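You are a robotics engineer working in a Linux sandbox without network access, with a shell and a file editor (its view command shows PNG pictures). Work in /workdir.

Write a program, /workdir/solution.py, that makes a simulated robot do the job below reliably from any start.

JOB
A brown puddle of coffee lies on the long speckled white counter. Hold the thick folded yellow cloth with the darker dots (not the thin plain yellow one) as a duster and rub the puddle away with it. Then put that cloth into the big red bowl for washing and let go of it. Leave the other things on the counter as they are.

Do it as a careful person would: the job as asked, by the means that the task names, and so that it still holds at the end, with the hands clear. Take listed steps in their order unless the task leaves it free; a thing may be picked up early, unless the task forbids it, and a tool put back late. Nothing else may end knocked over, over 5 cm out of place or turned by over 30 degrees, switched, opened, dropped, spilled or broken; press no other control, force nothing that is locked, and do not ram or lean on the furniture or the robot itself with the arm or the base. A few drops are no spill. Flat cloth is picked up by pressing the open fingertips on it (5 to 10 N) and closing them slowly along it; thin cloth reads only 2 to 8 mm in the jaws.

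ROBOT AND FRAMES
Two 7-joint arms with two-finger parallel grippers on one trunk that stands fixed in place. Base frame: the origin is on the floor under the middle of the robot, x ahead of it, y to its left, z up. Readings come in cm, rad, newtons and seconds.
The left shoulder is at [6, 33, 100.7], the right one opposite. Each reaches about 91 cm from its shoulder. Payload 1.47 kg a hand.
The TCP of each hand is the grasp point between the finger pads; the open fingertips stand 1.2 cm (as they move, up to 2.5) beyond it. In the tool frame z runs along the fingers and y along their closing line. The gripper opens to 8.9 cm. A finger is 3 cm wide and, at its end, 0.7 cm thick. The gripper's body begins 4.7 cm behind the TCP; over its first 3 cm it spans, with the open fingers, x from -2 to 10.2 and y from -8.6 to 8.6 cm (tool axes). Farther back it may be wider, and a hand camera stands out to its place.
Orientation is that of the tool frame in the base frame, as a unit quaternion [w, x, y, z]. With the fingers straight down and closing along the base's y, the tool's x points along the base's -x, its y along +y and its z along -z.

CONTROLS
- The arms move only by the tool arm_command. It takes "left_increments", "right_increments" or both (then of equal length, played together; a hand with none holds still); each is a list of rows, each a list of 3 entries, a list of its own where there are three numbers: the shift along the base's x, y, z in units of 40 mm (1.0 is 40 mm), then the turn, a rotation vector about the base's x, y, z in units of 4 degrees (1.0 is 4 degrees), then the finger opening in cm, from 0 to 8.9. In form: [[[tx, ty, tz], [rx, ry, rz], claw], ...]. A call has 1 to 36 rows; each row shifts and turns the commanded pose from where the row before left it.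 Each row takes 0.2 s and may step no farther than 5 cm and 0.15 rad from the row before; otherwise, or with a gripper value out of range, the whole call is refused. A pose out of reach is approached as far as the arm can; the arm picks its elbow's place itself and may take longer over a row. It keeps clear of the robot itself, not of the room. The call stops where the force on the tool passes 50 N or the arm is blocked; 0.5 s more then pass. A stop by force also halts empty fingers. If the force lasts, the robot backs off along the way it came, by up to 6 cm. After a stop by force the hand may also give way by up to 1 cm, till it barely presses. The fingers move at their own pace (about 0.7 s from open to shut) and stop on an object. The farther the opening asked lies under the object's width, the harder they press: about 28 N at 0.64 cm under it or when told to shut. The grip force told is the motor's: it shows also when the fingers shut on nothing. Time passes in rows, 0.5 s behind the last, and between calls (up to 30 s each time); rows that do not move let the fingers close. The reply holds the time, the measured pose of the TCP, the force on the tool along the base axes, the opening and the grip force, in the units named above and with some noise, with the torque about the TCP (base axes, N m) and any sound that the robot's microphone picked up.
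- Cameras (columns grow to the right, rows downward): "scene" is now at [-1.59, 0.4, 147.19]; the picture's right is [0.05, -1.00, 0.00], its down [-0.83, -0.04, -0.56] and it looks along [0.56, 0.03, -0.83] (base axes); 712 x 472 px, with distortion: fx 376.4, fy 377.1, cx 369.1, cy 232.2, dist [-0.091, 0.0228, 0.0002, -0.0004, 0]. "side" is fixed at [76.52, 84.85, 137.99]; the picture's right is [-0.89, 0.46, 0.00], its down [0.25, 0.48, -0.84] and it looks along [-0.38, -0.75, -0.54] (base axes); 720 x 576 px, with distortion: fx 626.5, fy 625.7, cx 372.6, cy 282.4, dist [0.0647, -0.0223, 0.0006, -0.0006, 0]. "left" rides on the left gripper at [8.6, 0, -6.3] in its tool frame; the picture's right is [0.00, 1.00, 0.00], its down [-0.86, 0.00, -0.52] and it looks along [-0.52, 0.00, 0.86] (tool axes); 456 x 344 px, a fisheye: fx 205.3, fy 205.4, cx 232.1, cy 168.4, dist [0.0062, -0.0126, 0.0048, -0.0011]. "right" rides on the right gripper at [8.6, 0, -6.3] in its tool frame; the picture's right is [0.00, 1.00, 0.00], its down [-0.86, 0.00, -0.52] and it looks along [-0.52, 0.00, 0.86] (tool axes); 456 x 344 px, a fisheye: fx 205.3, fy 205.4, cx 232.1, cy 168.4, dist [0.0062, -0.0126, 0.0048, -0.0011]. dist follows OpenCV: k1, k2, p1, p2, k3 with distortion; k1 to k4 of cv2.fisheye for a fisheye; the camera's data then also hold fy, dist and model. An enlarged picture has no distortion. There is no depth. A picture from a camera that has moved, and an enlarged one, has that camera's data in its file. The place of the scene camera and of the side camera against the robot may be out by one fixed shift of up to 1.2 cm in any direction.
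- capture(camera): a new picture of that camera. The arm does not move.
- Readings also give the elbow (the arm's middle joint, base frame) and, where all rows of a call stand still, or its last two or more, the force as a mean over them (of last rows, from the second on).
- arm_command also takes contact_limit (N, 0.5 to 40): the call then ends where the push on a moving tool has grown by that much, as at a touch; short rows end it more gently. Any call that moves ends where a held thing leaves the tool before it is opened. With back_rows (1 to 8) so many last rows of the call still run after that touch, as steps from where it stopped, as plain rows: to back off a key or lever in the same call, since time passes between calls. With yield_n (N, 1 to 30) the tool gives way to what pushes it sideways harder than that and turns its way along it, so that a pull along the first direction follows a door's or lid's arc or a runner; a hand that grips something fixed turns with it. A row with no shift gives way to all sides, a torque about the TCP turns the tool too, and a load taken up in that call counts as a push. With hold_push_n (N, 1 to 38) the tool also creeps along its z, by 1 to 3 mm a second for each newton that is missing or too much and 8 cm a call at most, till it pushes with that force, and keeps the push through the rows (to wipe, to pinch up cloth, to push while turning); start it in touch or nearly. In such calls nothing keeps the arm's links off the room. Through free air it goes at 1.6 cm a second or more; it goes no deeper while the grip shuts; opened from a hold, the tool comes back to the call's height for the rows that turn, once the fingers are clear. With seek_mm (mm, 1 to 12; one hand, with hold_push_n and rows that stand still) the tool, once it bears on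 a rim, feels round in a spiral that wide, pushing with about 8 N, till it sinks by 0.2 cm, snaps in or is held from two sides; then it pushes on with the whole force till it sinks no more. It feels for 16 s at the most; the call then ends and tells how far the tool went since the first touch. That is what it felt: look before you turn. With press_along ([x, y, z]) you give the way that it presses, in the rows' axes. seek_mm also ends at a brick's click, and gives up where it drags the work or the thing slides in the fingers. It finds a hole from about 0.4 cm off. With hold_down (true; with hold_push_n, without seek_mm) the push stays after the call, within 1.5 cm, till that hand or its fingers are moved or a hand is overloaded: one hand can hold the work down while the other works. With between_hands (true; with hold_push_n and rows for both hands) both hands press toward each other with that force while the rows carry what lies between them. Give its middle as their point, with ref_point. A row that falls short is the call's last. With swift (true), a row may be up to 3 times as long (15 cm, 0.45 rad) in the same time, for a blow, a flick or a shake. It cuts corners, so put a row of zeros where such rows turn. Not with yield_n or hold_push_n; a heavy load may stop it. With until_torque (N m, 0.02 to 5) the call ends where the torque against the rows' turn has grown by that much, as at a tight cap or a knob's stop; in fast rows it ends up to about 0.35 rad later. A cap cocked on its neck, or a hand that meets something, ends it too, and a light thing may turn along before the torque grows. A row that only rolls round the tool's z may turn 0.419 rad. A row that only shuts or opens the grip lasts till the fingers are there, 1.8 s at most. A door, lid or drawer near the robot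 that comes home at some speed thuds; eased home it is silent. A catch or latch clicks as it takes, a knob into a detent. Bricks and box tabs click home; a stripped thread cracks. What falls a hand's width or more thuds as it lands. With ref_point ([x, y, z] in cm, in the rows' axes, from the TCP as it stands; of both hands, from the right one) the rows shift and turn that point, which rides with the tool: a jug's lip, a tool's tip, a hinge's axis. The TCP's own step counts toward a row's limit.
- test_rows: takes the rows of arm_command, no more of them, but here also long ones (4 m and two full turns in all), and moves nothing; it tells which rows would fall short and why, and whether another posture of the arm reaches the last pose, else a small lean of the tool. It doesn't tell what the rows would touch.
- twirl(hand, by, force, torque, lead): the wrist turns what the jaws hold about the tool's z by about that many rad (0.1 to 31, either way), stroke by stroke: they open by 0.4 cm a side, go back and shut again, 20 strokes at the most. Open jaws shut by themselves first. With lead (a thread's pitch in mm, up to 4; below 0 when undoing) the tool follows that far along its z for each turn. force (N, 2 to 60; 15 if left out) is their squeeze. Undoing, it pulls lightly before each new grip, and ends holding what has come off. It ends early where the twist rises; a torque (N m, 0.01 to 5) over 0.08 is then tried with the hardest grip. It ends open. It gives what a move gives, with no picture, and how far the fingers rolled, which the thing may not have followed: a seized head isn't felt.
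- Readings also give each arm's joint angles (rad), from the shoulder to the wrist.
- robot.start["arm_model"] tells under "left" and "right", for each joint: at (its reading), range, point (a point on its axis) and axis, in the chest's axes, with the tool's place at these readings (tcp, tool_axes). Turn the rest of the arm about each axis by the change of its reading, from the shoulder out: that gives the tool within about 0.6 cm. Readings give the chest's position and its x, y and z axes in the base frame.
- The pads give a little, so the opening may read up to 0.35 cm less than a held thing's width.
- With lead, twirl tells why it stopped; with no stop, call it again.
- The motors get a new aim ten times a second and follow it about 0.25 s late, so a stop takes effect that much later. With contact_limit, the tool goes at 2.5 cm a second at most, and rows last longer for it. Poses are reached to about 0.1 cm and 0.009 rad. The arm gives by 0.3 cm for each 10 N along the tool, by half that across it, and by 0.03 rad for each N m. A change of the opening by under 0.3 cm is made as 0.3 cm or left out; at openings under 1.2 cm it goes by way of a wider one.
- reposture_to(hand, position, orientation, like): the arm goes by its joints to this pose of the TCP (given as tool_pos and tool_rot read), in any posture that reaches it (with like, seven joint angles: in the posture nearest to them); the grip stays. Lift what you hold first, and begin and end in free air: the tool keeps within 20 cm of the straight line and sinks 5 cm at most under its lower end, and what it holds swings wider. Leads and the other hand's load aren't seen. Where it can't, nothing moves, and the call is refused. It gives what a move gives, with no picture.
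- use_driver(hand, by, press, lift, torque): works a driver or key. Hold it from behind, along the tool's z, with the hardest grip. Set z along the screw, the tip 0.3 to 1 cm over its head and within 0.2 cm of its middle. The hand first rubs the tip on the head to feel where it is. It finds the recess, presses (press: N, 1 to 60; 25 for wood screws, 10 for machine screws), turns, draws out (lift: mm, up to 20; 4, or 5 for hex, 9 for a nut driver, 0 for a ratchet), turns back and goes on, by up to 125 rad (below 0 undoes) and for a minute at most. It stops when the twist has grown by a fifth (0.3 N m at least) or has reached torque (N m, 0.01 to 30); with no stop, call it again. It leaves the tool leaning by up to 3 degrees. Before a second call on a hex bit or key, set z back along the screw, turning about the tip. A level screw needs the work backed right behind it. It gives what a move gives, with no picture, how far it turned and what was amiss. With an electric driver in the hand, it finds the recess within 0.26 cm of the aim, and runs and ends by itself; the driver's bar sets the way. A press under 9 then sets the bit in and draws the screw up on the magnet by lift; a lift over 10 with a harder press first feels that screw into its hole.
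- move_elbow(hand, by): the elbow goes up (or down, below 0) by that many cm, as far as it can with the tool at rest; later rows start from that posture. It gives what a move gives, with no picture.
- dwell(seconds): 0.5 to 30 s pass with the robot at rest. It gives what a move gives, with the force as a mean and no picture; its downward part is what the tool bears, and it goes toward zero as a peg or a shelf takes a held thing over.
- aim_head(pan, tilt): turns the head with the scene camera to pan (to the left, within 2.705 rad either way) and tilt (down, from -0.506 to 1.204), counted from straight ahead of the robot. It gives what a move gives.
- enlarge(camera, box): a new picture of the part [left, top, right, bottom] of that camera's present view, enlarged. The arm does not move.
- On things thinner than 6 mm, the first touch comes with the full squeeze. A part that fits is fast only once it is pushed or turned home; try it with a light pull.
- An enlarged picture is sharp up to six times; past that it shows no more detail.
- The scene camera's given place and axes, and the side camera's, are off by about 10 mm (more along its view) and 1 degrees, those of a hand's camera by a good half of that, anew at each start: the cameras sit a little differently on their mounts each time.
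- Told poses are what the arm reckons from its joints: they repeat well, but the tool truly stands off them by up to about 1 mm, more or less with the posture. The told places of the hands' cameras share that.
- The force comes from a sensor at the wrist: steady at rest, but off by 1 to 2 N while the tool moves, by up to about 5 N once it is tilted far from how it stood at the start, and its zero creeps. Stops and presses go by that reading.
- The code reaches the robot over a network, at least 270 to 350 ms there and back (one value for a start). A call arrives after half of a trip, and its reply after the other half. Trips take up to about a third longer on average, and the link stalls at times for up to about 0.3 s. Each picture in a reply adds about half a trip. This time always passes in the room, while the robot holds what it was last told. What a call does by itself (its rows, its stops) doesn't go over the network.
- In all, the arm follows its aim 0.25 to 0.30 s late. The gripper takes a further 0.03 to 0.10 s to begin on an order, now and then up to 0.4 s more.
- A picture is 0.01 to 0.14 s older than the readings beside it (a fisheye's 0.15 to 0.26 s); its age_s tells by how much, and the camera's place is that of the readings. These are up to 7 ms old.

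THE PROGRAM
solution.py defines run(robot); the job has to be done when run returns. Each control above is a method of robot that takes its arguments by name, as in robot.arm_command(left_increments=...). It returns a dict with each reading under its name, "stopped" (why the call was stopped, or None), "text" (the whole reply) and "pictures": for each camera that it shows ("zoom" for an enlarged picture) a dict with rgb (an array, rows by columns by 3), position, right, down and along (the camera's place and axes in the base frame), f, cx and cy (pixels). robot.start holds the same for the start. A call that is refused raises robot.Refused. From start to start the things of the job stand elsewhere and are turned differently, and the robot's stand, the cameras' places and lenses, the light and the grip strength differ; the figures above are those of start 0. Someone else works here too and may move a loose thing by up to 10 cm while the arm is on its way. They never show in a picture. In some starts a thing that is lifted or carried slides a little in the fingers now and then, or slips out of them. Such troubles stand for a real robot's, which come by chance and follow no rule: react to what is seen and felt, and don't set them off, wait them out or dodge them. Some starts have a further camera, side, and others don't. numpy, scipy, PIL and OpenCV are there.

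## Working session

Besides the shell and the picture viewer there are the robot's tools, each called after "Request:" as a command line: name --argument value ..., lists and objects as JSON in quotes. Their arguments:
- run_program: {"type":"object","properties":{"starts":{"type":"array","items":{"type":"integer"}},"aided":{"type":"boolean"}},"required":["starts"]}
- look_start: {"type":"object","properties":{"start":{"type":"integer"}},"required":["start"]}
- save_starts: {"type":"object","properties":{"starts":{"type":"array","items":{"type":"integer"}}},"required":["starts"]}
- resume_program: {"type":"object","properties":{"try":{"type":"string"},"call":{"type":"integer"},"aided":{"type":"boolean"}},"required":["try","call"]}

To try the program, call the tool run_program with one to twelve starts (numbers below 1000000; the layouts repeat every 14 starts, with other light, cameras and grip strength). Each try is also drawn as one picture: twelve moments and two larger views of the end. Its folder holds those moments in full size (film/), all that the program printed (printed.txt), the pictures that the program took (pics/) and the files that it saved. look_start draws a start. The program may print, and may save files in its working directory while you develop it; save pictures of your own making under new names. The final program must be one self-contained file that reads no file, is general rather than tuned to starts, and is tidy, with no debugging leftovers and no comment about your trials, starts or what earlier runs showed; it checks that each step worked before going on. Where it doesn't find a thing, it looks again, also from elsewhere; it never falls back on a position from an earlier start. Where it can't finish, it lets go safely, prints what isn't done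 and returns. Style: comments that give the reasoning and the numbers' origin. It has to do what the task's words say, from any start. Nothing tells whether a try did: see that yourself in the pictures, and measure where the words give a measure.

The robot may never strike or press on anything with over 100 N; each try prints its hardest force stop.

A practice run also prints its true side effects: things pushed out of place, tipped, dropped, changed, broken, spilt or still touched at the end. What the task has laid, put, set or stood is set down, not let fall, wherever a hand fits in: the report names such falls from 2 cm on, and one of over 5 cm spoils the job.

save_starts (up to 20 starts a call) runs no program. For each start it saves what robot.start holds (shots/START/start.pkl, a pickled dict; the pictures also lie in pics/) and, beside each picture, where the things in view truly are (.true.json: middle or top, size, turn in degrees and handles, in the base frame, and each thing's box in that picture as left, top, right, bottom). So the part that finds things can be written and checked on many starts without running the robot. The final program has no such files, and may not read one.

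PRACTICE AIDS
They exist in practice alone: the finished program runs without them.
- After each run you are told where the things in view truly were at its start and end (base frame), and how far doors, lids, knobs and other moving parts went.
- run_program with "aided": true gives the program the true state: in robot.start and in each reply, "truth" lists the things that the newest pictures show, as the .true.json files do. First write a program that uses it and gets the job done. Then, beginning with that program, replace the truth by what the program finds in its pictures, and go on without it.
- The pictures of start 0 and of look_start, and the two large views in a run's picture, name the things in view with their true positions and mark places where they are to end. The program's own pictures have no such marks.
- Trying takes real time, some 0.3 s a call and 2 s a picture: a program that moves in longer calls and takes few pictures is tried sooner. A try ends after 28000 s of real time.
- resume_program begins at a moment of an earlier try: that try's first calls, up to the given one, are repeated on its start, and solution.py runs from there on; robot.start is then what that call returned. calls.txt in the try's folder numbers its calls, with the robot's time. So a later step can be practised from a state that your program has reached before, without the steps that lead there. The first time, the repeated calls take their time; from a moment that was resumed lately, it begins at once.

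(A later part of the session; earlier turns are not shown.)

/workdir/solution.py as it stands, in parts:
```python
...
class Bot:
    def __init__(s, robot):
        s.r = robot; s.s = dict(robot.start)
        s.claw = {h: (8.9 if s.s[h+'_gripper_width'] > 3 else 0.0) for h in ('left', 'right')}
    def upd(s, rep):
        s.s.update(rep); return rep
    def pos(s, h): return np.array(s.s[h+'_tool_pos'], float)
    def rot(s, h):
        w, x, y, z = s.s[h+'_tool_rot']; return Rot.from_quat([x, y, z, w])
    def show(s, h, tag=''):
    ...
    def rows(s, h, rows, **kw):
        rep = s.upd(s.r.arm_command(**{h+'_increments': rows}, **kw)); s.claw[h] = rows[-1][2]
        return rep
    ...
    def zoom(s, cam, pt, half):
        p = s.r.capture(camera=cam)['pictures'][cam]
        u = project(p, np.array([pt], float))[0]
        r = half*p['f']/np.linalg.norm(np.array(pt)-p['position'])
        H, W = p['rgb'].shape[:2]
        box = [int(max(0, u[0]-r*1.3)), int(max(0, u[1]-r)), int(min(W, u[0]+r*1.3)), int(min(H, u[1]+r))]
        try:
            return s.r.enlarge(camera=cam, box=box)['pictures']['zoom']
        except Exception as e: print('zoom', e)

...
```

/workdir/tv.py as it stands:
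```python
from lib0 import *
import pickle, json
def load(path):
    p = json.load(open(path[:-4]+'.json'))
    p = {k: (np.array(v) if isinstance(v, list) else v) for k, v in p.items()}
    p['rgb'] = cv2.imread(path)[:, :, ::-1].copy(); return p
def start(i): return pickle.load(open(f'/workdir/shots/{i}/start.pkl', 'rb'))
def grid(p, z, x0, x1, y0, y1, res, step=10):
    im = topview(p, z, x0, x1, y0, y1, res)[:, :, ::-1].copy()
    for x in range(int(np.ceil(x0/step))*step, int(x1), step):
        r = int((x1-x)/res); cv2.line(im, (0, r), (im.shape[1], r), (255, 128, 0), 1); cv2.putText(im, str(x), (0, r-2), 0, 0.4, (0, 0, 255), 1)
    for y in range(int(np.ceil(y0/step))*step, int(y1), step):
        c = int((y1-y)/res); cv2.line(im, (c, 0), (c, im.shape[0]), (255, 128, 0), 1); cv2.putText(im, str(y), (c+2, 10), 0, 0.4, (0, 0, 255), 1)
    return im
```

```bash
cd /workdir; cat > main.py <<'EOF'
"""Rub the coffee puddle away with the dotted yellow cloth, then lay the cloth in the red bowl.

The folded cloth is too stiff to be pinched up from above. So the right hand slides it until it
overhangs the counter's front edge, and the left hand takes it there by its faces, wipes with it
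and lays it in the bowl. Lengths are in cm, angles in degrees, forces in N, all in the base frame.
"""
from collections import namedtuple

import cv2
import numpy as np
from scipy.spatial.transform import Rotation as Rot

CLOTH_SIDE, CLOTH_THICK = 16.4, 2.0
BOWL_RADIUS, BOWL_HEIGHT = 11.1, 9.1
WORKSPACE = (20, 100, -85, 85)
OPEN = 8.9
OVERHANG = 3.0
GRIP_PITCH, WIPE_PITCH = 30, 60

Cloth = namedtuple('Cloth', 'centre yaw depth width flat dots points')


class Setback(Exception):
    """A step failed in a way that looking again and taking the cloth anew can mend."""


class Unfinished(Exception):
    """The job cannot go on."""


# ---------------------------------------------------------------- seeing

def project(pic, points):
    d = points - pic['position']
    x, y, z = d @ pic['right'], d @ pic['down'], d @ pic['along']
    k = pic.get('dist')
    r = np.hypot(x, y) + 1e-9
    angle = np.arctan2(r, z)
    if pic.get('model') == 'fisheye':
        bent = angle * np.polyval([k[3], k[2], k[1], k[0], 1], angle ** 2)
        a, b = x / r * bent, y / r * bent
    else:
        a, b = x / np.maximum(z, 0.1), y / np.maximum(z, 0.1)
        if k is not None:
            r2 = a * a + b * b
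            gain = np.polyval([k[4], k[1], k[0], 1], r2)
            a, b = (a * gain + 2 * k[2] * a * b + k[3] * (r2 + 2 * a * a),
                    b * gain + 2 * k[3] * a * b + k[2] * (r2 + 2 * b * b))
    u, v = pic['f'] * a + pic['cx'], pic.get('fy', pic['f']) * b + pic['cy']
    rows, cols = pic['rgb'].shape[:2]
    seen = (angle < 1.07) & (u >= 0) & (u <= cols - 1) & (v >= 0) & (v <= rows - 1)
    return u.astype(np.float32), v.astype(np.float32), seen


def white_of(pic):
    px = cv2.blur(pic['rgb'], (5, 5))[::3, ::3].reshape(-1, 3).astype(np.float32) + 1
    px = px[px.min(1) > 0.7 * px.max(1)]
    if len(px) < 100:
        return np.float32([220, 220, 220])
    return np.median(px[px.sum(1) >= np.percentile(px.sum(1), 70)], axis=0)


def around(point, reach):
    return point[0] - reach, point[0] + reach, point[1] - reach, point[1] + reach


class Plan:
    CELL = 0.2

    def __init__(self, pic, z, area):
        self.x, self.y = np.meshgrid(np.arange(area[0], area[1], self.CELL),
                                     np.arange(area[2], area[3], self.CELL), indexing='ij')
        u, v, self.seen = project(pic, np.dstack([self.x, self.y, np.full_like(self.x, z)]))
        self.rgb = cv2.remap(pic['rgb'], u, v, cv2.INTER_LINEAR) / white_of(pic)
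        self.rgb[~self.seen] = 0
        self.hue, self.sat, self.val = cv2.split(cv2.cvtColor(self.rgb, cv2.COLOR_RGB2HSV))
        self.yellow = self.coloured(53, 14, 0.3)
        self.brown = self.coloured(25, 14, 0.35)
        self.red = self.coloured(0, 13, 0.45)

    def coloured(self, hue, spread, saturation):
        return (abs((self.hue - hue + 180) % 360 - 180) < spread) & (self.sat > saturation) & (self.val > 0.2)

    def blur(self, image, cm):
        return cv2.GaussianBlur(image.astype(np.float32), (0, 0), cm / self.CELL)

    def disc(self, radius):
        n = 2 * round(radius / self.CELL) + 1
        return cv2.getStructuringElement(cv2.MORPH_ELLIPSE, (n, n))

    def grow(self, mask, cm):
        return (cv2.dilate if cm > 0 else cv2.erode)(mask.astype(np.uint8), self.disc(abs(cm))) > 0

    def blobs(self, mask, least, most):
        mask = self.grow(self.grow(self.grow(mask, 0.4), -1.0), 0.6)
        count, labels, stats, _ = cv2.connectedComponentsWithStats(mask.astype(np.uint8))
        return [labels == i for i in range(1, count) if least < stats[i, cv2.CC_STAT_AREA] * self.CELL ** 2 < most]

    def points(self, mask):
        return np.column_stack([self.x[mask], self.y[mask]]).astype(np.float32)


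def find_cloth(pic, top, area=WORKSPACE, least_dots=10):
    plan = Plan(pic, top + CLOTH_THICK, area)
    light = plan.rgb[..., 0] + plan.rgb[..., 1]
    found = []
    for blob in plan.blobs(plan.yellow, 60, 600):
        inner = plan.grow(blob, -1.4)
        shade = plan.blur(light, 0.3) * plan.blur(inner, 1.2) / (plan.blur(light * inner, 1.2) + 1e-6)
        dots = np.count_nonzero(inner & (shade < 0.99) & (shade == cv2.erode(shade, plan.disc(1.0))))
        points = plan.points(blob)
        centre, size, angle = cv2.minAreaRect(points)
        yaw = (angle + 45) % 90 - 45
        depth, width = size if round((angle - yaw) / 90) % 2 == 0 else size[::-1]
        flat = max(abs(depth - CLOTH_SIDE), abs(width - CLOTH_SIDE)) < 2.2
        if dots >= least_dots:
            found.append(Cloth(np.array(centre), yaw, depth, width, flat, dots, points))
    return max(found, key=lambda cloth: cloth.dots, default=None)


def find_edge(pic, top, area):
    plan = Plan(pic, top, area)
    light = np.minimum(plan.blur(plan.val, 0.2), 1.0)
    usable = plan.grow(plan.seen & (plan.sat < 0.25), -0.6)
    rows = len(plan.x)
    best, edge = 0.08, None
    for slope in np.arange(-0.15, 0.151, 0.01):
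        row = np.round((plan.x - area[0] - slope * (plan.y - plan.y.mean())) / plan.CELL).astype(int)
        ok = usable & (row >= 0) & (row < rows)
        count = np.bincount(row[ok], minlength=rows)
        profile = np.bincount(row[ok], light[ok], rows) / np.maximum(count, 1)
        for i in range(4, rows - 30):
            step = profile[i:i + 4].mean() - profile[i - 4:i].mean()
            if step > best and count[i - 4:i + 30].min() > 40 and profile[i + 2:i + 30].min() > 0.65:
                best, edge = step, area[0] + (i - 0.5) * plan.CELL
    return edge


def find_bowl(pic, top, area=WORKSPACE):
    plan = Plan(pic, top + BOWL_HEIGHT, area)
    n = int((BOWL_RADIUS + 1.5) / plan.CELL)
    r = np.hypot(*np.mgrid[-n:n + 1, -n:n + 1]) * plan.CELL - BOWL_RADIUS
    inside, outside = (r > -1.5) & (r <= 0), (r > 0) & (r <= 1.5)
    ring = inside / inside.sum() - outside / outside.sum()
    score = cv2.filter2D(plan.red.astype(np.float32), -1, ring, borderType=cv2.BORDER_CONSTANT)
    at = np.unravel_index(score.argmax(), score.shape)
    return np.array([plan.x[at], plan.y[at]]) if score[at] > 0.35 else None


def find_puddle(pic, top, area=WORKSPACE):
    plan = Plan(pic, top, area)
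    bare = (plan.sat < 0.2) & (plan.blur(plan.val, 0.5) > 0.6)
    found = []
    for blob in plan.blobs(plan.brown, 15, 250):
        surroundings = plan.grow(blob, 3.5) & ~plan.grow(blob, 1.5) & ~plan.yellow
        if plan.grow(blob, -2.2).any() and bare[surroundings].mean() > 0.8:
            found.append(plan.points(blob))
    return max(found, key=len, default=None)


def find_film(pic, top, spot):
    plan = Plan(pic, top, around(spot, 10))
    counter = plan.seen & ~plan.grow(plan.yellow | plan.red, 1.5) & (plan.blur(plan.val, 0.5) > 0.3)
    green, blue = (plan.blur(plan.rgb[..., i] * counter, 0.6) for i in (1, 2))
    tint = 1 - blue / (green + 1e-6)
    distance = np.hypot(plan.x - spot[0], plan.y - spot[1])
    tint -= np.median(tint[counter & (distance > 7.5)])
    inner = counter & (distance < 7.5)
    print('   film max %.3f p90 %.3f seen %.2f' % (tint[inner].max(), np.percentile(tint[inner], 90), counter[distance < 6].mean()), white_of(pic))  #DBG
    return plan.points(inner & (tint > 0.03))


def crossing(rays):
    across = [np.eye(3) - np.outer(d, d) / (d @ d) for _, d in rays]
    return np.linalg.solve(sum(across), sum(a @ origin for a, (origin, _) in zip(across, rays)))


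# ---------------------------------------------------------------- moving

def pointing_down(yaw=0.0):
    return Rot.from_euler('z', yaw, degrees=True) * Rot.from_quat([0, 1, 0, 0])


def pointing_ahead(pitch):
    return Rot.from_euler('y', pitch - 90, degrees=True) * pointing_down(90)


def lower_fingertip(opening):
    return np.array([0, opening / 2, np.sqrt(5.5 ** 2 - (opening / 2 - 0.9) ** 2) - 3.0])


def jaw_pose(fingertip, opening):
    turn = pointing_ahead(GRIP_PITCH)
    return np.array(fingertip) - turn.apply(lower_fingertip(opening)), turn, opening


class Arm:
    def __init__(self, robot, side):
        self.robot, self.side = robot, side
        self.note(robot.start)
        self.home = self.pos
        self.claw = OPEN

    def note(self, reply):
        w, x, y, z = reply[self.side + '_tool_rot']
        self.pos, self.rot = np.array(reply[self.side + '_tool_pos'], float), Rot.from_quat([x, y, z, w])
        self.width = reply[self.side + '_gripper_width']

    def follow(self, poses, step, settle=0, **options):
        pos, rot, claw = self.pos, self.rot, self.claw
        rows = [[[0, 0, 0], [0, 0, 0], claw]] * settle
        for goal, turn, opening in poses:
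            shift, spin = np.array(goal, float) - pos, (turn * rot.inv()).as_rotvec(degrees=True)
            n = int(np.ceil(max(1, np.linalg.norm(shift) / step, np.linalg.norm(spin) / min(6.5, 3.5 * step),
                                abs(opening - claw) / 0.8)))
            rows += [[(shift / n / 4).tolist(), (spin / n / 4).tolist(), float(c)]
                     for c in np.linspace(claw, opening, n + 1)[1:]]
            pos, rot, claw = pos + shift, turn, opening
        self.claw = claw
        for i in range(0, len(rows), 36):
            reply = self.robot.arm_command(**{self.side + '_increments': rows[i:i + 36]}, **options)
            self.note(reply)
            if reply['stopped']:
                return reply['stopped']
        return None

    def go(self, goal, turn=None, opening=None, step=4.0):
        pose = goal, self.rot if turn is None else turn, self.claw if opening is None else opening
        for _ in range(3):
            stopped = self.follow([pose], step)
            self.check_hold()
            if np.linalg.norm(self.pos - goal) < 0.8:
                return
            if stopped and 'left the tool' not in stopped:
                break
        raise Setback(f'the {self.side} hand did not get to {np.round(goal)}: {stopped or "out of reach"}')

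    def feel(self, shift, limit=3, step=0.3):
        stopped = self.follow([(self.pos + shift, self.rot, self.claw)], step, contact_limit=limit)
        return stopped is not None

    def grip(self, opening):
        self.claw = opening
        self.follow([], 1, settle=3)

    def check_hold(self):
        if self.claw == 0 and self.width < CLOTH_THICK / 2:
            raise Setback('the cloth is not in the fingers')

    def look(self):
        return self.robot.capture(camera=self.side)['pictures'][self.side]


# ---------------------------------------------------------------- the job

class Job:
    def __init__(self, robot):
        self.robot = robot
        self.left, self.right = Arm(robot, 'left'), Arm(robot, 'right')
        self.top = self.edge = self.puddle = self.bowl = self.cloth = None
        self.top_felt = self.wiped = self.placed = False

    def scene(self):
        return self.robot.capture(camera='scene')['pictures']['scene']

    def views(self):
        yield self.right.look()
        yield self.left.look()
        yield self.scene()
        for arm, y in ((self.right, -45), (self.left, 45), (self.right, -15), (self.left, 15)):
            if arm.claw > 0:
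                arm.go([arm.home[0], y, arm.home[2]], pointing_down())
                yield arm.look()
            self.robot.aim_head(pan=y / 100, tilt=0.9)
            yield self.scene()

    def search(self, name, finder, first=()):
        for pictures in (first, self.views()):
            for pic in pictures:
                found = finder(pic)
                if found is not None:
                    return found
        raise Unfinished(f'the {name} was not found')

    def survey(self):
        left, right, scene = (self.robot.start['pictures'][name] for name in ('left', 'right', 'scene'))
        guess, rays = 85, []

        def sight(pic):
            cloth = find_cloth(pic, guess)
            if cloth is not None and all(np.linalg.norm(pic['position'] - origin) > 15 for origin, _ in rays):
                rays.append((pic['position'], np.r_[cloth.centre, guess + CLOTH_THICK] - pic['position']))
            return crossing(rays) if len(rays) > 1 else None

        middle = self.search('dotted cloth', sight, (right, left, scene))
        self.top, self.cloth = middle[2] - CLOTH_THICK / 2, middle[:2]
        self.puddle = self.search('puddle', lambda pic: find_puddle(pic, self.top), (right, left, scene))
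        self.bowl = self.search('red bowl', lambda pic: find_bowl(pic, self.top), (left, scene, right))
        x, y = self.puddle.mean(0)
        self.edge = self.search("counter's edge", lambda pic: find_edge(pic, self.top, (x - 35, x, y - 30, y + 30)),
                                (right, left, scene))
        print('survey top %.1f edge %.1f' % (self.top, self.edge), self.cloth.round(1), self.puddle.mean(0), self.bowl.round(1))  #DBG

    def look_down(self, arm, y, height=22):
        arm.go([self.edge + 10.5, y, self.top + height], pointing_down(), OPEN)
        return arm.look()

    def look_at_cloth(self):
        for _ in range(4):
            pic = self.look_down(self.right, self.cloth[1])
            cloth = find_cloth(pic, self.top, around(self.cloth, 30))
            if cloth is None:
                self.cloth = self.search('dotted cloth', lambda pic: find_cloth(pic, self.top)).centre
                continue
            y = self.cloth[1]
            self.cloth = cloth.centre
            if abs(cloth.centre[1] - y) < 6:
                self.edge = find_edge(pic, self.top, (self.edge - 4, self.edge + 10, y - 22, y + 22)) or self.edge
                return cloth
        raise Setback('the cloth was not seen from above')

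    def slide_cloth_to_edge(self):
        arm = self.right
        for _ in range(7):
            cloth = self.look_at_cloth()
            goal = np.array([self.edge - OVERHANG + cloth.depth / 2, self.puddle[:, 1].min() - CLOTH_SIDE / 2 - 3.5])
            miss = goal - cloth.centre
            print('cloth', cloth.centre.round(1), 'yaw %.0f d %.1f w %.1f dots %d edge %.1f' % (cloth.yaw, cloth.depth, cloth.width, cloth.dots, self.edge), 'miss', miss.round(1))  #DBG
            if self.top_felt and abs(miss[0]) < 0.7 and abs(miss[1]) < 2.5 and abs(cloth.yaw) < 7:
                return
            arm.go([*cloth.centre, self.top + 14], pointing_down(cloth.yaw))
            arm.go([*cloth.centre, self.top + (4.5 if self.top_felt else 7)])
            touched = arm.feel([0, 0, -3 if self.top_felt else -8])
            top = self.top if self.top_felt else arm.pos[2] - lower_fingertip(OPEN)[2] - CLOTH_THICK
            under = find_cloth(arm.look(), top, around(arm.pos, 22), least_dots=0)
            if under is not None: print('  touch', arm.pos, 'under', (under.centre - arm.pos[:2]).round(1), 'yaw %.0f d %.1f w %.1f' % (under.yaw, under.depth, under.width))  #DBG
            if touched and under is not None and np.linalg.norm(under.centre - arm.pos[:2]) < 2.5:
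                self.top, self.top_felt = top, True
                shift = goal - under.centre
                shift += 0.5 * shift / max(np.linalg.norm(shift), 0.5)
                arm.follow([(arm.pos + [*shift, 0], pointing_down(), OPEN)], 1.2, settle=3, hold_push_n=7)
                self.cloth = goal
            arm.go(arm.pos + [0, 0, 6])
        raise Setback('the cloth does not come to lie on the edge')

    def grip_cloth(self):
        arm, top, y = self.left, self.top, self.cloth[1]
        self.right.go([self.edge + 13, y - 24, top + 28], pointing_down())
        arm.go([self.edge - 5, y + 14, top + 25], pointing_ahead(90), 7.0)
        arm.go([self.edge - 8, y + 3, top + 17], pointing_ahead(50), step=3)
        arm.go(*jaw_pose([self.edge - 7, y, top - 2.7], 7.0), step=3)
        cloth = find_cloth(self.right.look(), top, around(self.cloth, 25))
        if cloth is not None: print('watch', (cloth.centre - self.cloth).round(1), round(cloth.yaw))  #DBG
        if cloth is None or np.linalg.norm(cloth.centre - self.cloth) > 2.0 or abs(cloth.yaw) > 12:
            raise Setback('the cloth has been moved')
        arm.go(*jaw_pose([self.edge - 2, y, top - 2.7], 7.0), step=1)
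        if not arm.feel([4, 0, 0]):
            raise Setback("the counter's edge was not felt")
        edge = (arm.pos + arm.rot.apply(lower_fingertip(7.0)))[0]
        arm.follow([jaw_pose([edge - 0.4, y, top - 2.4], 7.0), jaw_pose([edge - 0.4, y, top + 1.0], 4.6),
                    jaw_pose([edge + 0.8, y, top + 1.4], 3.2), jaw_pose([edge + 0.8, y, top + 1.5], 2.0)], 0.6)
        arm.grip(0)
        print('edge felt %.2f seen %.2f width %.2f' % (edge, self.edge, arm.width))  #DBG
        arm.check_hold()

    def wipe(self):
        arm, top = self.left, self.top
        spot = self.puddle.mean(0)
        start = arm.pos[1]
        self.right.go([spot[0] + 8, start - 24, top + 28])
        arm.go([spot[0] - 8.2 + 1.5, start, top + 6.2], pointing_ahead(WIPE_PITCH), step=0.8)
        arm.feel([0, 0, -3])
        pic = self.scene()
        bowl = find_bowl(pic, top, around(self.bowl, 25))
        print('bowl', self.bowl.round(1), bowl)  #DBG
        end = min(spot[1] + 6, self.bowl[1] - 20)
        for lane in (1.5, 1.5, 0, -1.5, -1.5):
            x, z = spot[0] - 8.2 + lane, arm.pos[2]
            arm.follow([([x, end, z], arm.rot, 0), ([x, start, z], arm.rot, 0)], 1.5, settle=2,
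                       hold_push_n=6, press_along=[0, 0, -1])
            arm.check_hold()
            film = find_film(self.zoom(spot), top, spot)
            print('lane', lane, arm.pos, arm.width, len(film))  #DBG
        self.wiped = True

    def zoom(self, spot):
        pic = self.right.look()
        corners = np.array([[spot[0] + dx, spot[1] + dy, self.top] for dx in (-10, 10) for dy in (-10, 10)])
        u, v, _ = project(pic, corners)
        rows, cols = pic['rgb'].shape[:2]
        box = [max(0, int(u.min())), max(0, int(v.min())), min(cols, int(u.max())), min(rows, int(v.max()))]
        find_film(pic, self.top, spot)  #DBG
        return self.robot.enlarge(camera='right', box=box)['pictures']['zoom']

    def put_in_bowl(self):
        arm, top = self.left, self.top
        carry = top + BOWL_HEIGHT + 20.5
        arm.go([self.edge + 12, arm.pos[1], carry], pointing_ahead(WIPE_PITCH), step=2)
        for _ in range(4):
            aim = self.bowl
            arm.go([aim[0] - 4.5, aim[1], carry], step=2.5)
            self.bowl = self.search('red bowl', lambda pic: find_bowl(pic, top), [arm.look()])
            print('bowl', aim.round(1), self.bowl.round(1))  #DBG
            if np.linalg.norm(self.bowl - aim) < 1.2:
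                break
        arm.go([self.bowl[0] - 4.5, self.bowl[1], carry - 8], step=1.5)
        arm.feel([0, 0, top + BOWL_HEIGHT + 1.5 - arm.pos[2]], limit=5, step=0.5)
        print('down', arm.pos, find_bowl(arm.look(), top))  #DBG
        arm.check_hold()
        arm.grip(4.0)
        arm.go(arm.pos + [-4, 0, 12], step=1.5)
        arm.go([self.bowl[0] - 4.5, self.bowl[1], carry])
        pic = arm.look()
        bowl, cloth = find_bowl(pic, top), find_cloth(pic, top + 5, least_dots=0)
        print('end', bowl, cloth.centre, np.linalg.norm(cloth.points - bowl, axis=1).max())  #DBG
        self.placed = True


def run(robot):
    job = Job(robot)
    job.survey()
    job.slide_cloth_to_edge()
    job.grip_cloth()
    job.wipe()
    job.put_in_bowl()
EOF
cat > hook.py <<'EOF'


_run = run
def run(robot):
    class Spy:
        def __getattr__(s, name):
            f = getattr(robot, name)
            if name != 'capture': return f
            def g(**kw):
                rep = f(**kw); t = rep.get('truth')
                if t:
                    t = t['things'] if isinstance(t, dict) else t
                    now = {a['name'][:4]: (a['centre'], a['yaw'], a['tilt']) for a in t if a['name'] in ('folded cleaning cloth', 'drip bowl')}
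                    new = {k: v for k, v in now.items() if k not in last or np.abs(np.subtract(v[0], last[k][0])).max() > 0.35}
                    if new: print('      T %.0f' % rep['clock'], new); last.update(new)
                return rep
            return g
    last = {}
    _run(Spy())
EOF
cat main.py hook.py > solution.py; cat > t3.py <<'EOF'
from main import *
from tv import start
class R: pass
for i in range(20):
    r=R(); r.start=start(i); j=Job(r); j.survey()
EOF
python3 t3.py
```

```text
survey top 79.7 edge 40.5 [ 51.7 -37.5] [54.630306  2.130714] [50. 36.]
survey top 74.7 edge 41.1 [ 54.7 -39.1] [57.030594   -0.29146186] [53.2 41.6]
survey top 81.2 edge 40.1 [ 53.3 -23.2] [53.961094   1.7110397] [50.  28.2]
survey top 76.3 edge 35.5 [ 51.  -21.5] [51.801437  -1.5551807] [51.2 37.6]
survey top 77.7 edge 44.6 [ 55.5 -29.4] [60.717777  -1.5957098] [56.6 30. ]
survey top 79.5 edge 34.9 [ 51.2 -19.7] [49.835896  -1.8527715] [45.6 29. ]
survey top 80.5 edge 39.9 [ 50.2 -47.5] [54.395092  -7.6475253] [52.8 21.2]
survey top 78.5 edge 41.4 [ 52.3 -29.6] [56.66859   -2.2336152] [52.8 25.6]
survey top 78.8 edge 34.9 [ 44.9 -41.2] [50.417233  -1.1911268] [45.4 21.6]
survey top 79.2 edge 39.2 [ 53.2 -52.3] [54.06277   -7.9726515] [50.8 40.6]
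survey top 80.1 edge 39.6 [ 49.4 -26.2] [54.477356  -1.8162241] [54.  27.8]
survey top 78.8 edge 41.3 [ 53.3 -39.8] [56.17508  -2.131867] [52.2 36. ]
survey top 80.2 edge 33.9 [ 42.9 -27.1] [48.404907  -3.2864919] [47.8 22.6]
survey top 78.0 edge 40.4 [ 49.4 -33.7] [56.33122   -7.2871304] [55.2 18. ]
survey top 80.4 edge 40.0 [ 51.1 -36.6] [53.710094   1.6841185] [50.6 35.4]
survey top 80.4 edge 40.1 [ 52.1 -36.8] [54.384758  -3.3448744] [49.6 37.4]
survey top 78.3 edge 40.5 [ 55.  -24.2] [55.423405   2.8370264] [50.8 28.6]
survey top 78.3 edge 35.0 [ 50.5 -21.5] [51.105152  -2.2725687] [50.2 36.2]
survey top 77.2 edge 44.9 [ 56.  -30.8] [61.447018  -2.6083066] [56.6 31.2]
survey top 82.7 edge 34.4 [ 49.  -18.9] [47.91468   -2.3250432] [43.4 27.2]
```

```bash
cd /workdir; cat > t4.py <<'EOF'
from main import *
from tv import start
E=[]
for i in range(20):
    s=start(i); out=[]
    for f,dz in ((lambda p,z: find_puddle(p,z).mean(0),0),(lambda p,z: find_cloth(p,z-2).points.mean(0),1.0),(lambda p,z: find_bowl(p,z-9.1),9.1)):
      for cams in (('left','right'),('left','right','scene')):
        z=80+dz
        rays=[(s['pictures'][c]['position'], np.r_[f(s['pictures'][c],z),z]-s['pictures'][c]['position']) for c in cams]
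        out.append(crossing(rays)[2]-dz-80)
    E.append(out)
E=np.array(E); print(E.mean(0).round(1), E.std(0).round(1), np.abs(E).max(0).round(1))
EOF
python3 t4.py
```

```text
[-0.5 -0.1 -0.9 -0.5 -0.9 -0.8] [1.  1.1 1.6 1.8 1.6 1.7] [2.4 2.5 4.3 4.9 3.7 4. ]
```

```bash
cd /workdir; python3 - <<'EOF'
s=open('main.py').read()
old=s[s.index("        def sight(pic):"):s.index("        self.bowl = self.search('red bowl', lambda pic: find_bowl(pic, self.top), (left")]
new='''        def sight(pic):
            puddle = find_puddle(pic, guess)
            if puddle is not None and all(np.linalg.norm(pic['position'] - origin) > 15 for origin, _ in rays):
                rays.append((pic['position'], np.r_[puddle.mean(0), guess] - pic['position']))
            return crossing(rays)[2] if len(rays) > 1 else None

        self.top = self.search('puddle', sight, (right, left, scene))
        self.puddle = self.search('puddle', lambda pic: find_puddle(pic, self.top), (right, left, scene))
        self.cloth = self.search('dotted cloth', lambda pic: find_cloth(pic, self.top), (right, scene, left)).centre
'''
s=s.replace(old,new)
s=s.replace("(4.5 if self.top_felt else 7)","(4.5 if self.top_felt else 8.5)").replace("-3 if self.top_felt else -8]","-3 if self.top_felt else -10]")
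s=s.replace("""                self.edge = find_edge(pic, self.top, (self.edge - 4, self.edge + 10, y - 22, y + 22)) or self.edge
""","""                self.edge = find_edge(pic, self.top, (self.edge - 4, self.edge + 10, y - 22, y + 22)) or self.edge
                puddle = find_puddle(pic, self.top, around(self.puddle.mean(0), 15))
                if puddle is not None and len(puddle) > 0.85 * len(self.puddle):
                    self.puddle = puddle
                    print('  puddle', puddle.mean(0), len(puddle))  #DBG
""")
open('main.py','w').write(s)
EOF
python3 t3.py; cat main.py hook.py > solution.py
```

```text
survey top 78.8 edge 40.7 [ 51.1 -37.3] [55.16334    2.4496925] [50.4 36.6]
survey top 77.9 edge 40.1 [ 51.6 -37.2] [55.007    -1.484438] [51. 41.]
survey top 80.3 edge 40.4 [ 53.3 -23.2] [54.483303   1.9951291] [50.2 28.4]
survey top 79.1 edge 35.2 [ 49.1 -20.3] [50.34651   -1.9766202] [50.2 36.6]
survey top 79.5 edge 43.8 [ 53.4 -28.7] [59.31866   -2.2181692] [55.6 29.6]
survey top 80.2 edge 34.9 [ 49.7 -19.5] [49.44712   -2.0992358] [45.6 28.8]
survey top 80.1 edge 39.9 [ 50.1 -47.2] [54.589123  -7.4730434] [53.  21.4]
survey top 79.3 edge 41.2 [ 51.9 -29.3] [56.297962  -2.6289659] [52.4 25.4]
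survey top 80.1 edge 34.9 [ 43.8 -40.4] [49.75741   -2.0410833] [44.8 21.6]
survey top 78.2 edge 39.5 [ 52.8 -52.2] [54.82397  -7.596104] [51.4 41.4]
survey top 80.7 edge 39.3 [ 48.  -25.8] [54.012657  -2.0985873] [53.6 27.6]
survey top 79.8 edge 41.0 [ 52.6 -38.7] [55.515568  -2.3707287] [51.8 35.2]
survey top 79.2 edge 34.0 [ 42.7 -27.1] [48.921257  -2.9187448] [48.2 22.8]
survey top 79.1 edge 40.0 [ 48.2 -33.2] [55.524853 -7.670016] [54.8 17.8]
survey top 79.1 edge 40.3 [ 51.  -36.7] [54.43238    2.1022992] [51.2 36. ]
survey top 79.6 edge 40.3 [ 51.4 -36.6] [54.97085  -3.033092] [50.4 37.8]
survey top 79.5 edge 40.3 [ 54.2 -23.9] [54.76904    2.4151428] [50.4 28.4]
survey top 80.0 edge 34.8 [ 48.7 -21.2] [50.12627  -2.754739] [49. 35.]
survey top 78.0 edge 44.5 [ 55.1 -30. ] [60.8203    -2.8287818] [56.2 30.6]
survey top 82.4 edge 34.3 [ 48.1 -18.7] [48.043076  -2.2526498] [43.4 28.4]
```

Request:
run_program --starts '[1,3,6,9]' --aided true

```text
start 1: the program crashed; ended at 3 s after 2 calls; force stops 0; side effects: none; picture: runs/009_start1/film.png
truly, at the start (base frame, cm): folded cleaning cloth middle [52.3, -37.0, 81.0], turned -56.0 degrees; drip bowl middle [50.6, 39.3, 84.5], turned -78.0 degrees
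truly, at the end (base frame, cm): folded cleaning cloth middle [52.3, -37.0, 81.0], turned -56.0 degrees; drip bowl middle [50.6, 39.3, 84.5], turned -78.0 degrees; comb middle [71.0, -46.5, 80.2], turned -92.0 degrees; bangle middle [72.0, -28.8, 80.8], turned 180.0 degrees; toothbrush middle [77.8, -39.6, 80.8], turned -88.0 degrees; folded glasses middle [74.0, -18.0, 82.1], turned -100.0 degrees; fabric plasters box middle [70.1, -6.9, 85.0], turned -89.0 degrees; ultraviolet steriliser start button middle [87.9, -37.5, 83.3], slid to -0.0 (shut 0.0, open 0.3); wax warmer dial middle [83.4, -57.0, 84.5], turned to -0.0 degrees (shut 0.0, open 180.0); wax pot middle [74.5, -68.5, 83.1], turned -90.0 degrees; ultrasonic cleaner start button middle [85.3, -14.5, 85.5], slid to -0.0 (shut 0.0, open 0.3)
truly, parts that move: wax warmer dial turns from 0 (shut) to 180 (open) degrees: -0 at the start, -0 to -0 on the way, -0 at the end; ultrasonic cleaner start button slides from 0 (shut) to 3 (open) mm: -0 at the start, -0 to -0 on the way, -0 at the end; ultraviolet steriliser start button slides from 0 (shut) to 3 (open) mm: -0 at the start, -0 to -0 on the way, -0 at the end
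survey top 77.9 edge 40.1 [ 51.6 -37.2] [55.007    -1.484438] [51. 41.]
Traceback (most recent call last):
  File "solution.py", line 448, in run
    _run(Spy())
    ~~~~^^^^^^^
  File "solution.py", line 426, in run
    job.slide_cloth_to_edge()
    ~~~~~~~~~~~~~~~~~~~~~~~^^
  File "solution.py", line 329, in slide_cloth_to_edge
    cloth = self.look_at_cloth()
  File "solution.py", line 310, in look_at_cloth
    pic = self.look_down(self.right, self.cloth[1])
  File "solution.py", line 306, in look_down
    return arm.look()
           ~~~~~~~~^^
  File "solution.py", line 251, in look
    return self.robot.capture(camera=self.side)['pictures'][self.side]
           ~~~~~~~~~~~~~~~~~~^^^^^^^^^^^^^^^^^^
  File "solution.py", line 444, in g
    if new: print('      T %.0f' % rep['clock'], new); last.update(new)
                                   ~~~^^^^^^^^^
KeyError: 'clock'

start 3: the program crashed; ended at 3 s after 2 calls; force stops 0; side effects: none; picture: runs/009_start3/film.png
truly, at the start (base frame, cm): folded cleaning cloth middle [49.3, -20.3, 81.0], turned -48.0 degrees; drip bowl middle [49.7, 36.6, 84.5], turned -3.0 degrees; fabric plasters box middle [65.1, -6.9, 85.0], turned -89.0 degrees; worn toothbrush head middle [70.8, 13.0, 99.2], turned -90.0 degrees; measuring jug middle [67.4, 0.3, 85.8], turned 20.0 degrees; folded glasses middle [69.0, -18.0, 82.1], turned -100.0 degrees; electric toothbrush button middle [69.3, 13.0, 89.0], slid to -0.0 (shut 0.0, open 0.3)
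truly, at the end (base frame, cm): folded cleaning cloth middle [49.3, -20.3, 81.0], turned -48.0 degrees; drip bowl middle [49.7, 36.6, 84.5], turned -3.0 degrees; fabric plasters box middle [65.1, -6.9, 85.0], turned -89.0 degrees; folded glasses middle [69.0, -18.0, 82.1], turned -100.0 degrees; bangle middle [67.0, -28.8, 80.8], turned -180.0 degrees; measuring jug middle [67.4, 0.3, 85.8], turned 20.0 degrees; ultrasonic cleaner start button middle [80.3, -14.5, 85.5], slid to -0.0 (shut 0.0, open 0.3); comb middle [66.0, -46.5, 80.2], turned -92.0 degrees; toothbrush middle [72.8, -39.5, 80.8], turned -88.0 degrees; worn toothbrush head middle [70.8, 13.0, 99.2], turned -90.0 degrees; electric toothbrush button middle [69.3, 13.0, 89.0], slid to -0.0 (shut 0.0, open 0.3); electric toothbrush middle [71.0, 13.0, 87.8], turned -90.0 degrees; ultraviolet steriliser start button middle [82.9, -37.5, 83.3], slid to -0.0 (shut 0.0, open 0.3)
truly, parts that move: electric toothbrush button slides from 0 (shut) to 3 (open) mm: -0 at the start, -0 to -0 on the way, -0 at the end; ultrasonic cleaner start button slides from 0 (shut) to 3 (open) mm: -0 at the start, -0 to -0 on the way, -0 at the end; ultraviolet steriliser start button slides from 0 (shut) to 3 (open) mm: -0 at the start, -0 to -0 on the way, -0 at the end
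survey top 79.1 edge 35.2 [ 49.1 -20.3] [50.34651   -1.9766202] [50.2 36.6]
Traceback (most recent call last):
  File "solution.py", line 448, in run
    _run(Spy())
    ~~~~^^^^^^^
  File "solution.py", line 426, in run
    job.slide_cloth_to_edge()
    ~~~~~~~~~~~~~~~~~~~~~~~^^
  File "solution.py", line 329, in slide_cloth_to_edge
    cloth = self.look_at_cloth()
  File "solution.py", line 310, in look_at_cloth
    pic = self.look_down(self.right, self.cloth[1])
  File "solution.py", line 306, in look_down
    return arm.look()
           ~~~~~~~~^^
  File "solution.py", line 251, in look
    return self.robot.capture(camera=self.side)['pictures'][self.side]
           ~~~~~~~~~~~~~~~~~~^^^^^^^^^^^^^^^^^^
  File "solution.py", line 444, in g
    if new: print('      T %.0f' % rep['clock'], new); last.update(new)
                                   ~~~^^^^^^^^^
KeyError: 'clock'

start 6: the program crashed; ended at 3 s after 2 calls; force stops 0; side effects: none; picture: runs/009_start6/film.png
truly, at the start (base frame, cm): folded cleaning cloth middle [50.6, -48.3, 81.0], turned 162.0 degrees; drip bowl middle [53.0, 21.0, 84.5], turned -8.0 degrees; worn toothbrush head middle [75.8, 8.0, 99.2], turned -90.0 degrees; electric toothbrush button middle [74.3, 8.0, 89.0], slid to -0.0 (shut 0.0, open 0.3); fabric plasters box middle [70.1, -11.9, 85.0], turned -89.0 degrees; electric toothbrush middle [76.0, 8.0, 87.8], turned -90.0 degrees; measuring jug middle [72.4, -4.8, 85.8], turned 20.0 degrees; folded glasses middle [74.0, -23.0, 82.1], turned -100.0 degrees
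truly, at the end (base frame, cm): folded cleaning cloth middle [50.6, -48.3, 81.0], turned 162.0 degrees; drip bowl middle [53.0, 21.0, 84.5], turned -8.0 degrees; comb middle [71.0, -51.5, 80.2], turned -92.0 degrees; bangle middle [72.0, -33.8, 80.8], turned 180.0 degrees; toothbrush middle [77.8, -44.6, 80.8], turned -88.0 degrees; folded glasses middle [74.0, -23.0, 82.1], turned -100.0 degrees; worn toothbrush head middle [75.8, 8.0, 99.2], turned -90.0 degrees; wax warmer dial middle [83.4, -62.0, 84.5], turned to -0.0 degrees (shut 0.0, open 180.0); wax pot middle [74.5, -73.5, 83.1], turned -90.0 degrees; electric toothbrush button middle [74.3, 8.0, 89.0], slid to -0.0 (shut 0.0, open 0.3); wax pot handle middle [79.7, -73.5, 85.6], turned to -90.0 degrees (shut -90.0, open 90.0); fabric plasters box middle [70.1, -11.9, 85.0], turned -89.0 degrees; electric toothbrush middle [76.0, 8.0, 87.8], turned -90.0 degrees; measuring jug middle [72.4, -4.8, 85.8], turned 20.0 degrees
truly, parts that move: electric toothbrush button slides from 0 (shut) to 3 (open) mm: -0 at the start, -0 to -0 on the way, -0 at the end; wax warmer dial turns from 0 (shut) to 180 (open) degrees: -0 at the start, -0 to -0 on the way, -0 at the end; wax pot handle turns from -90 (shut) to 90 (open) degrees: -90 at the start, -90 to -90 on the way, -90 at the end
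survey top 80.1 edge 39.9 [ 50.1 -47.2] [54.589123  -7.4730434] [53.  21.4]
Traceback (most recent call last):
  File "solution.py", line 448, in run
    _run(Spy())
    ~~~~^^^^^^^
  File "solution.py", line 426, in run
    job.slide_cloth_to_edge()
    ~~~~~~~~~~~~~~~~~~~~~~~^^
  File "solution.py", line 329, in slide_cloth_to_edge
    cloth = self.look_at_cloth()
  File "solution.py", line 310, in look_at_cloth
    pic = self.look_down(self.right, self.cloth[1])
  File "solution.py", line 306, in look_down
    return arm.look()
           ~~~~~~~~^^
  File "solution.py", line 251, in look
    return self.robot.capture(camera=self.side)['pictures'][self.side]
           ~~~~~~~~~~~~~~~~~~^^^^^^^^^^^^^^^^^^
  File "solution.py", line 444, in g
    if new: print('      T %.0f' % rep['clock'], new); last.update(new)
                                   ~~~^^^^^^^^^
KeyError: 'clock'

start 9: the program crashed; ended at 4 s after 2 calls; force stops 0; side effects: none; picture: runs/009_start9/film.png
truly, at the start (base frame, cm): folded cleaning cloth middle [53.5, -52.5, 81.0], turned -80.0 degrees; drip bowl middle [51.4, 40.6, 84.5], turned -85.0 degrees; worn toothbrush head middle [75.8, 8.0, 99.2], turned -90.0 degrees
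truly, at the end (base frame, cm): folded cleaning cloth middle [53.5, -52.5, 81.0], turned -80.0 degrees; drip bowl middle [51.4, 40.6, 84.5], turned -85.0 degrees; comb middle [71.0, -51.5, 80.2], turned -92.0 degrees; bangle middle [72.0, -33.8, 80.8], turned 180.0 degrees; toothbrush middle [77.8, -44.6, 80.8], turned -88.0 degrees; wax pot middle [74.5, -73.5, 83.1], turned -90.0 degrees; wax warmer dial middle [83.4, -62.0, 84.5], turned to -0.0 degrees (shut 0.0, open 180.0); wax pot handle middle [79.7, -73.5, 85.6], turned to -90.0 degrees (shut -90.0, open 90.0); folded glasses middle [74.0, -23.0, 82.1], turned -100.0 degrees; ultraviolet steriliser start button middle [87.9, -42.5, 83.3], slid to -0.0 (shut 0.0, open 0.3); worn toothbrush head middle [75.8, 8.0, 99.2], turned -90.0 degrees; counter top right drawer middle [70.8, -68.1, 65.1], slid to 0.0 (shut 0.0, open 55.0)
truly, parts that move: wax warmer dial turns from 0 (shut) to 180 (open) degrees: -0 at the start, -0 to -0 on the way, -0 at the end; wax pot handle turns from -90 (shut) to 90 (open) degrees: -90 at the start, -90 to -90 on the way, -90 at the end; ultraviolet steriliser start button slides from 0 (shut) to 3 (open) mm: -0 at the start, -0 to -0 on the way, -0 at the end; counter top right drawer slides from 0 (shut) to 550 (open) mm: 0 at the start, 0 to 0 on the way, 0 at the end
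survey top 78.2 edge 39.5 [ 52.8 -52.2] [54.82397  -7.596104] [51.4 41.4]
Traceback (most recent call last):
  File "solution.py", line 448, in run
    _run(Spy())
    ~~~~^^^^^^^
  File "solution.py", line 426, in run
    job.slide_cloth_to_edge()
    ~~~~~~~~~~~~~~~~~~~~~~~^^
  File "solution.py", line 329, in slide_cloth_to_edge
    cloth = self.look_at_cloth()
  File "solution.py", line 310, in look_at_cloth
    pic = self.look_down(self.right, self.cloth[1])
  File "solution.py", line 306, in look_down
    return arm.look()
           ~~~~~~~~^^
  File "solution.py", line 251, in look
    return self.robot.capture(camera=self.side)['pictures'][self.side]
           ~~~~~~~~~~~~~~~~~~^^^^^^^^^^^^^^^^^^
  File "solution.py", line 444, in g
    if new: print('      T %.0f' % rep['clock'], new); last.update(new)
                                   ~~~^^^^^^^^^
KeyError: 'clock'
```

```bash
cd /workdir; sed -i "s/print('      T %.0f' % rep\['clock'\], new)/print('      T', new)/" hook.py; cat main.py hook.py > solution.py
```

```text
(no output)
```

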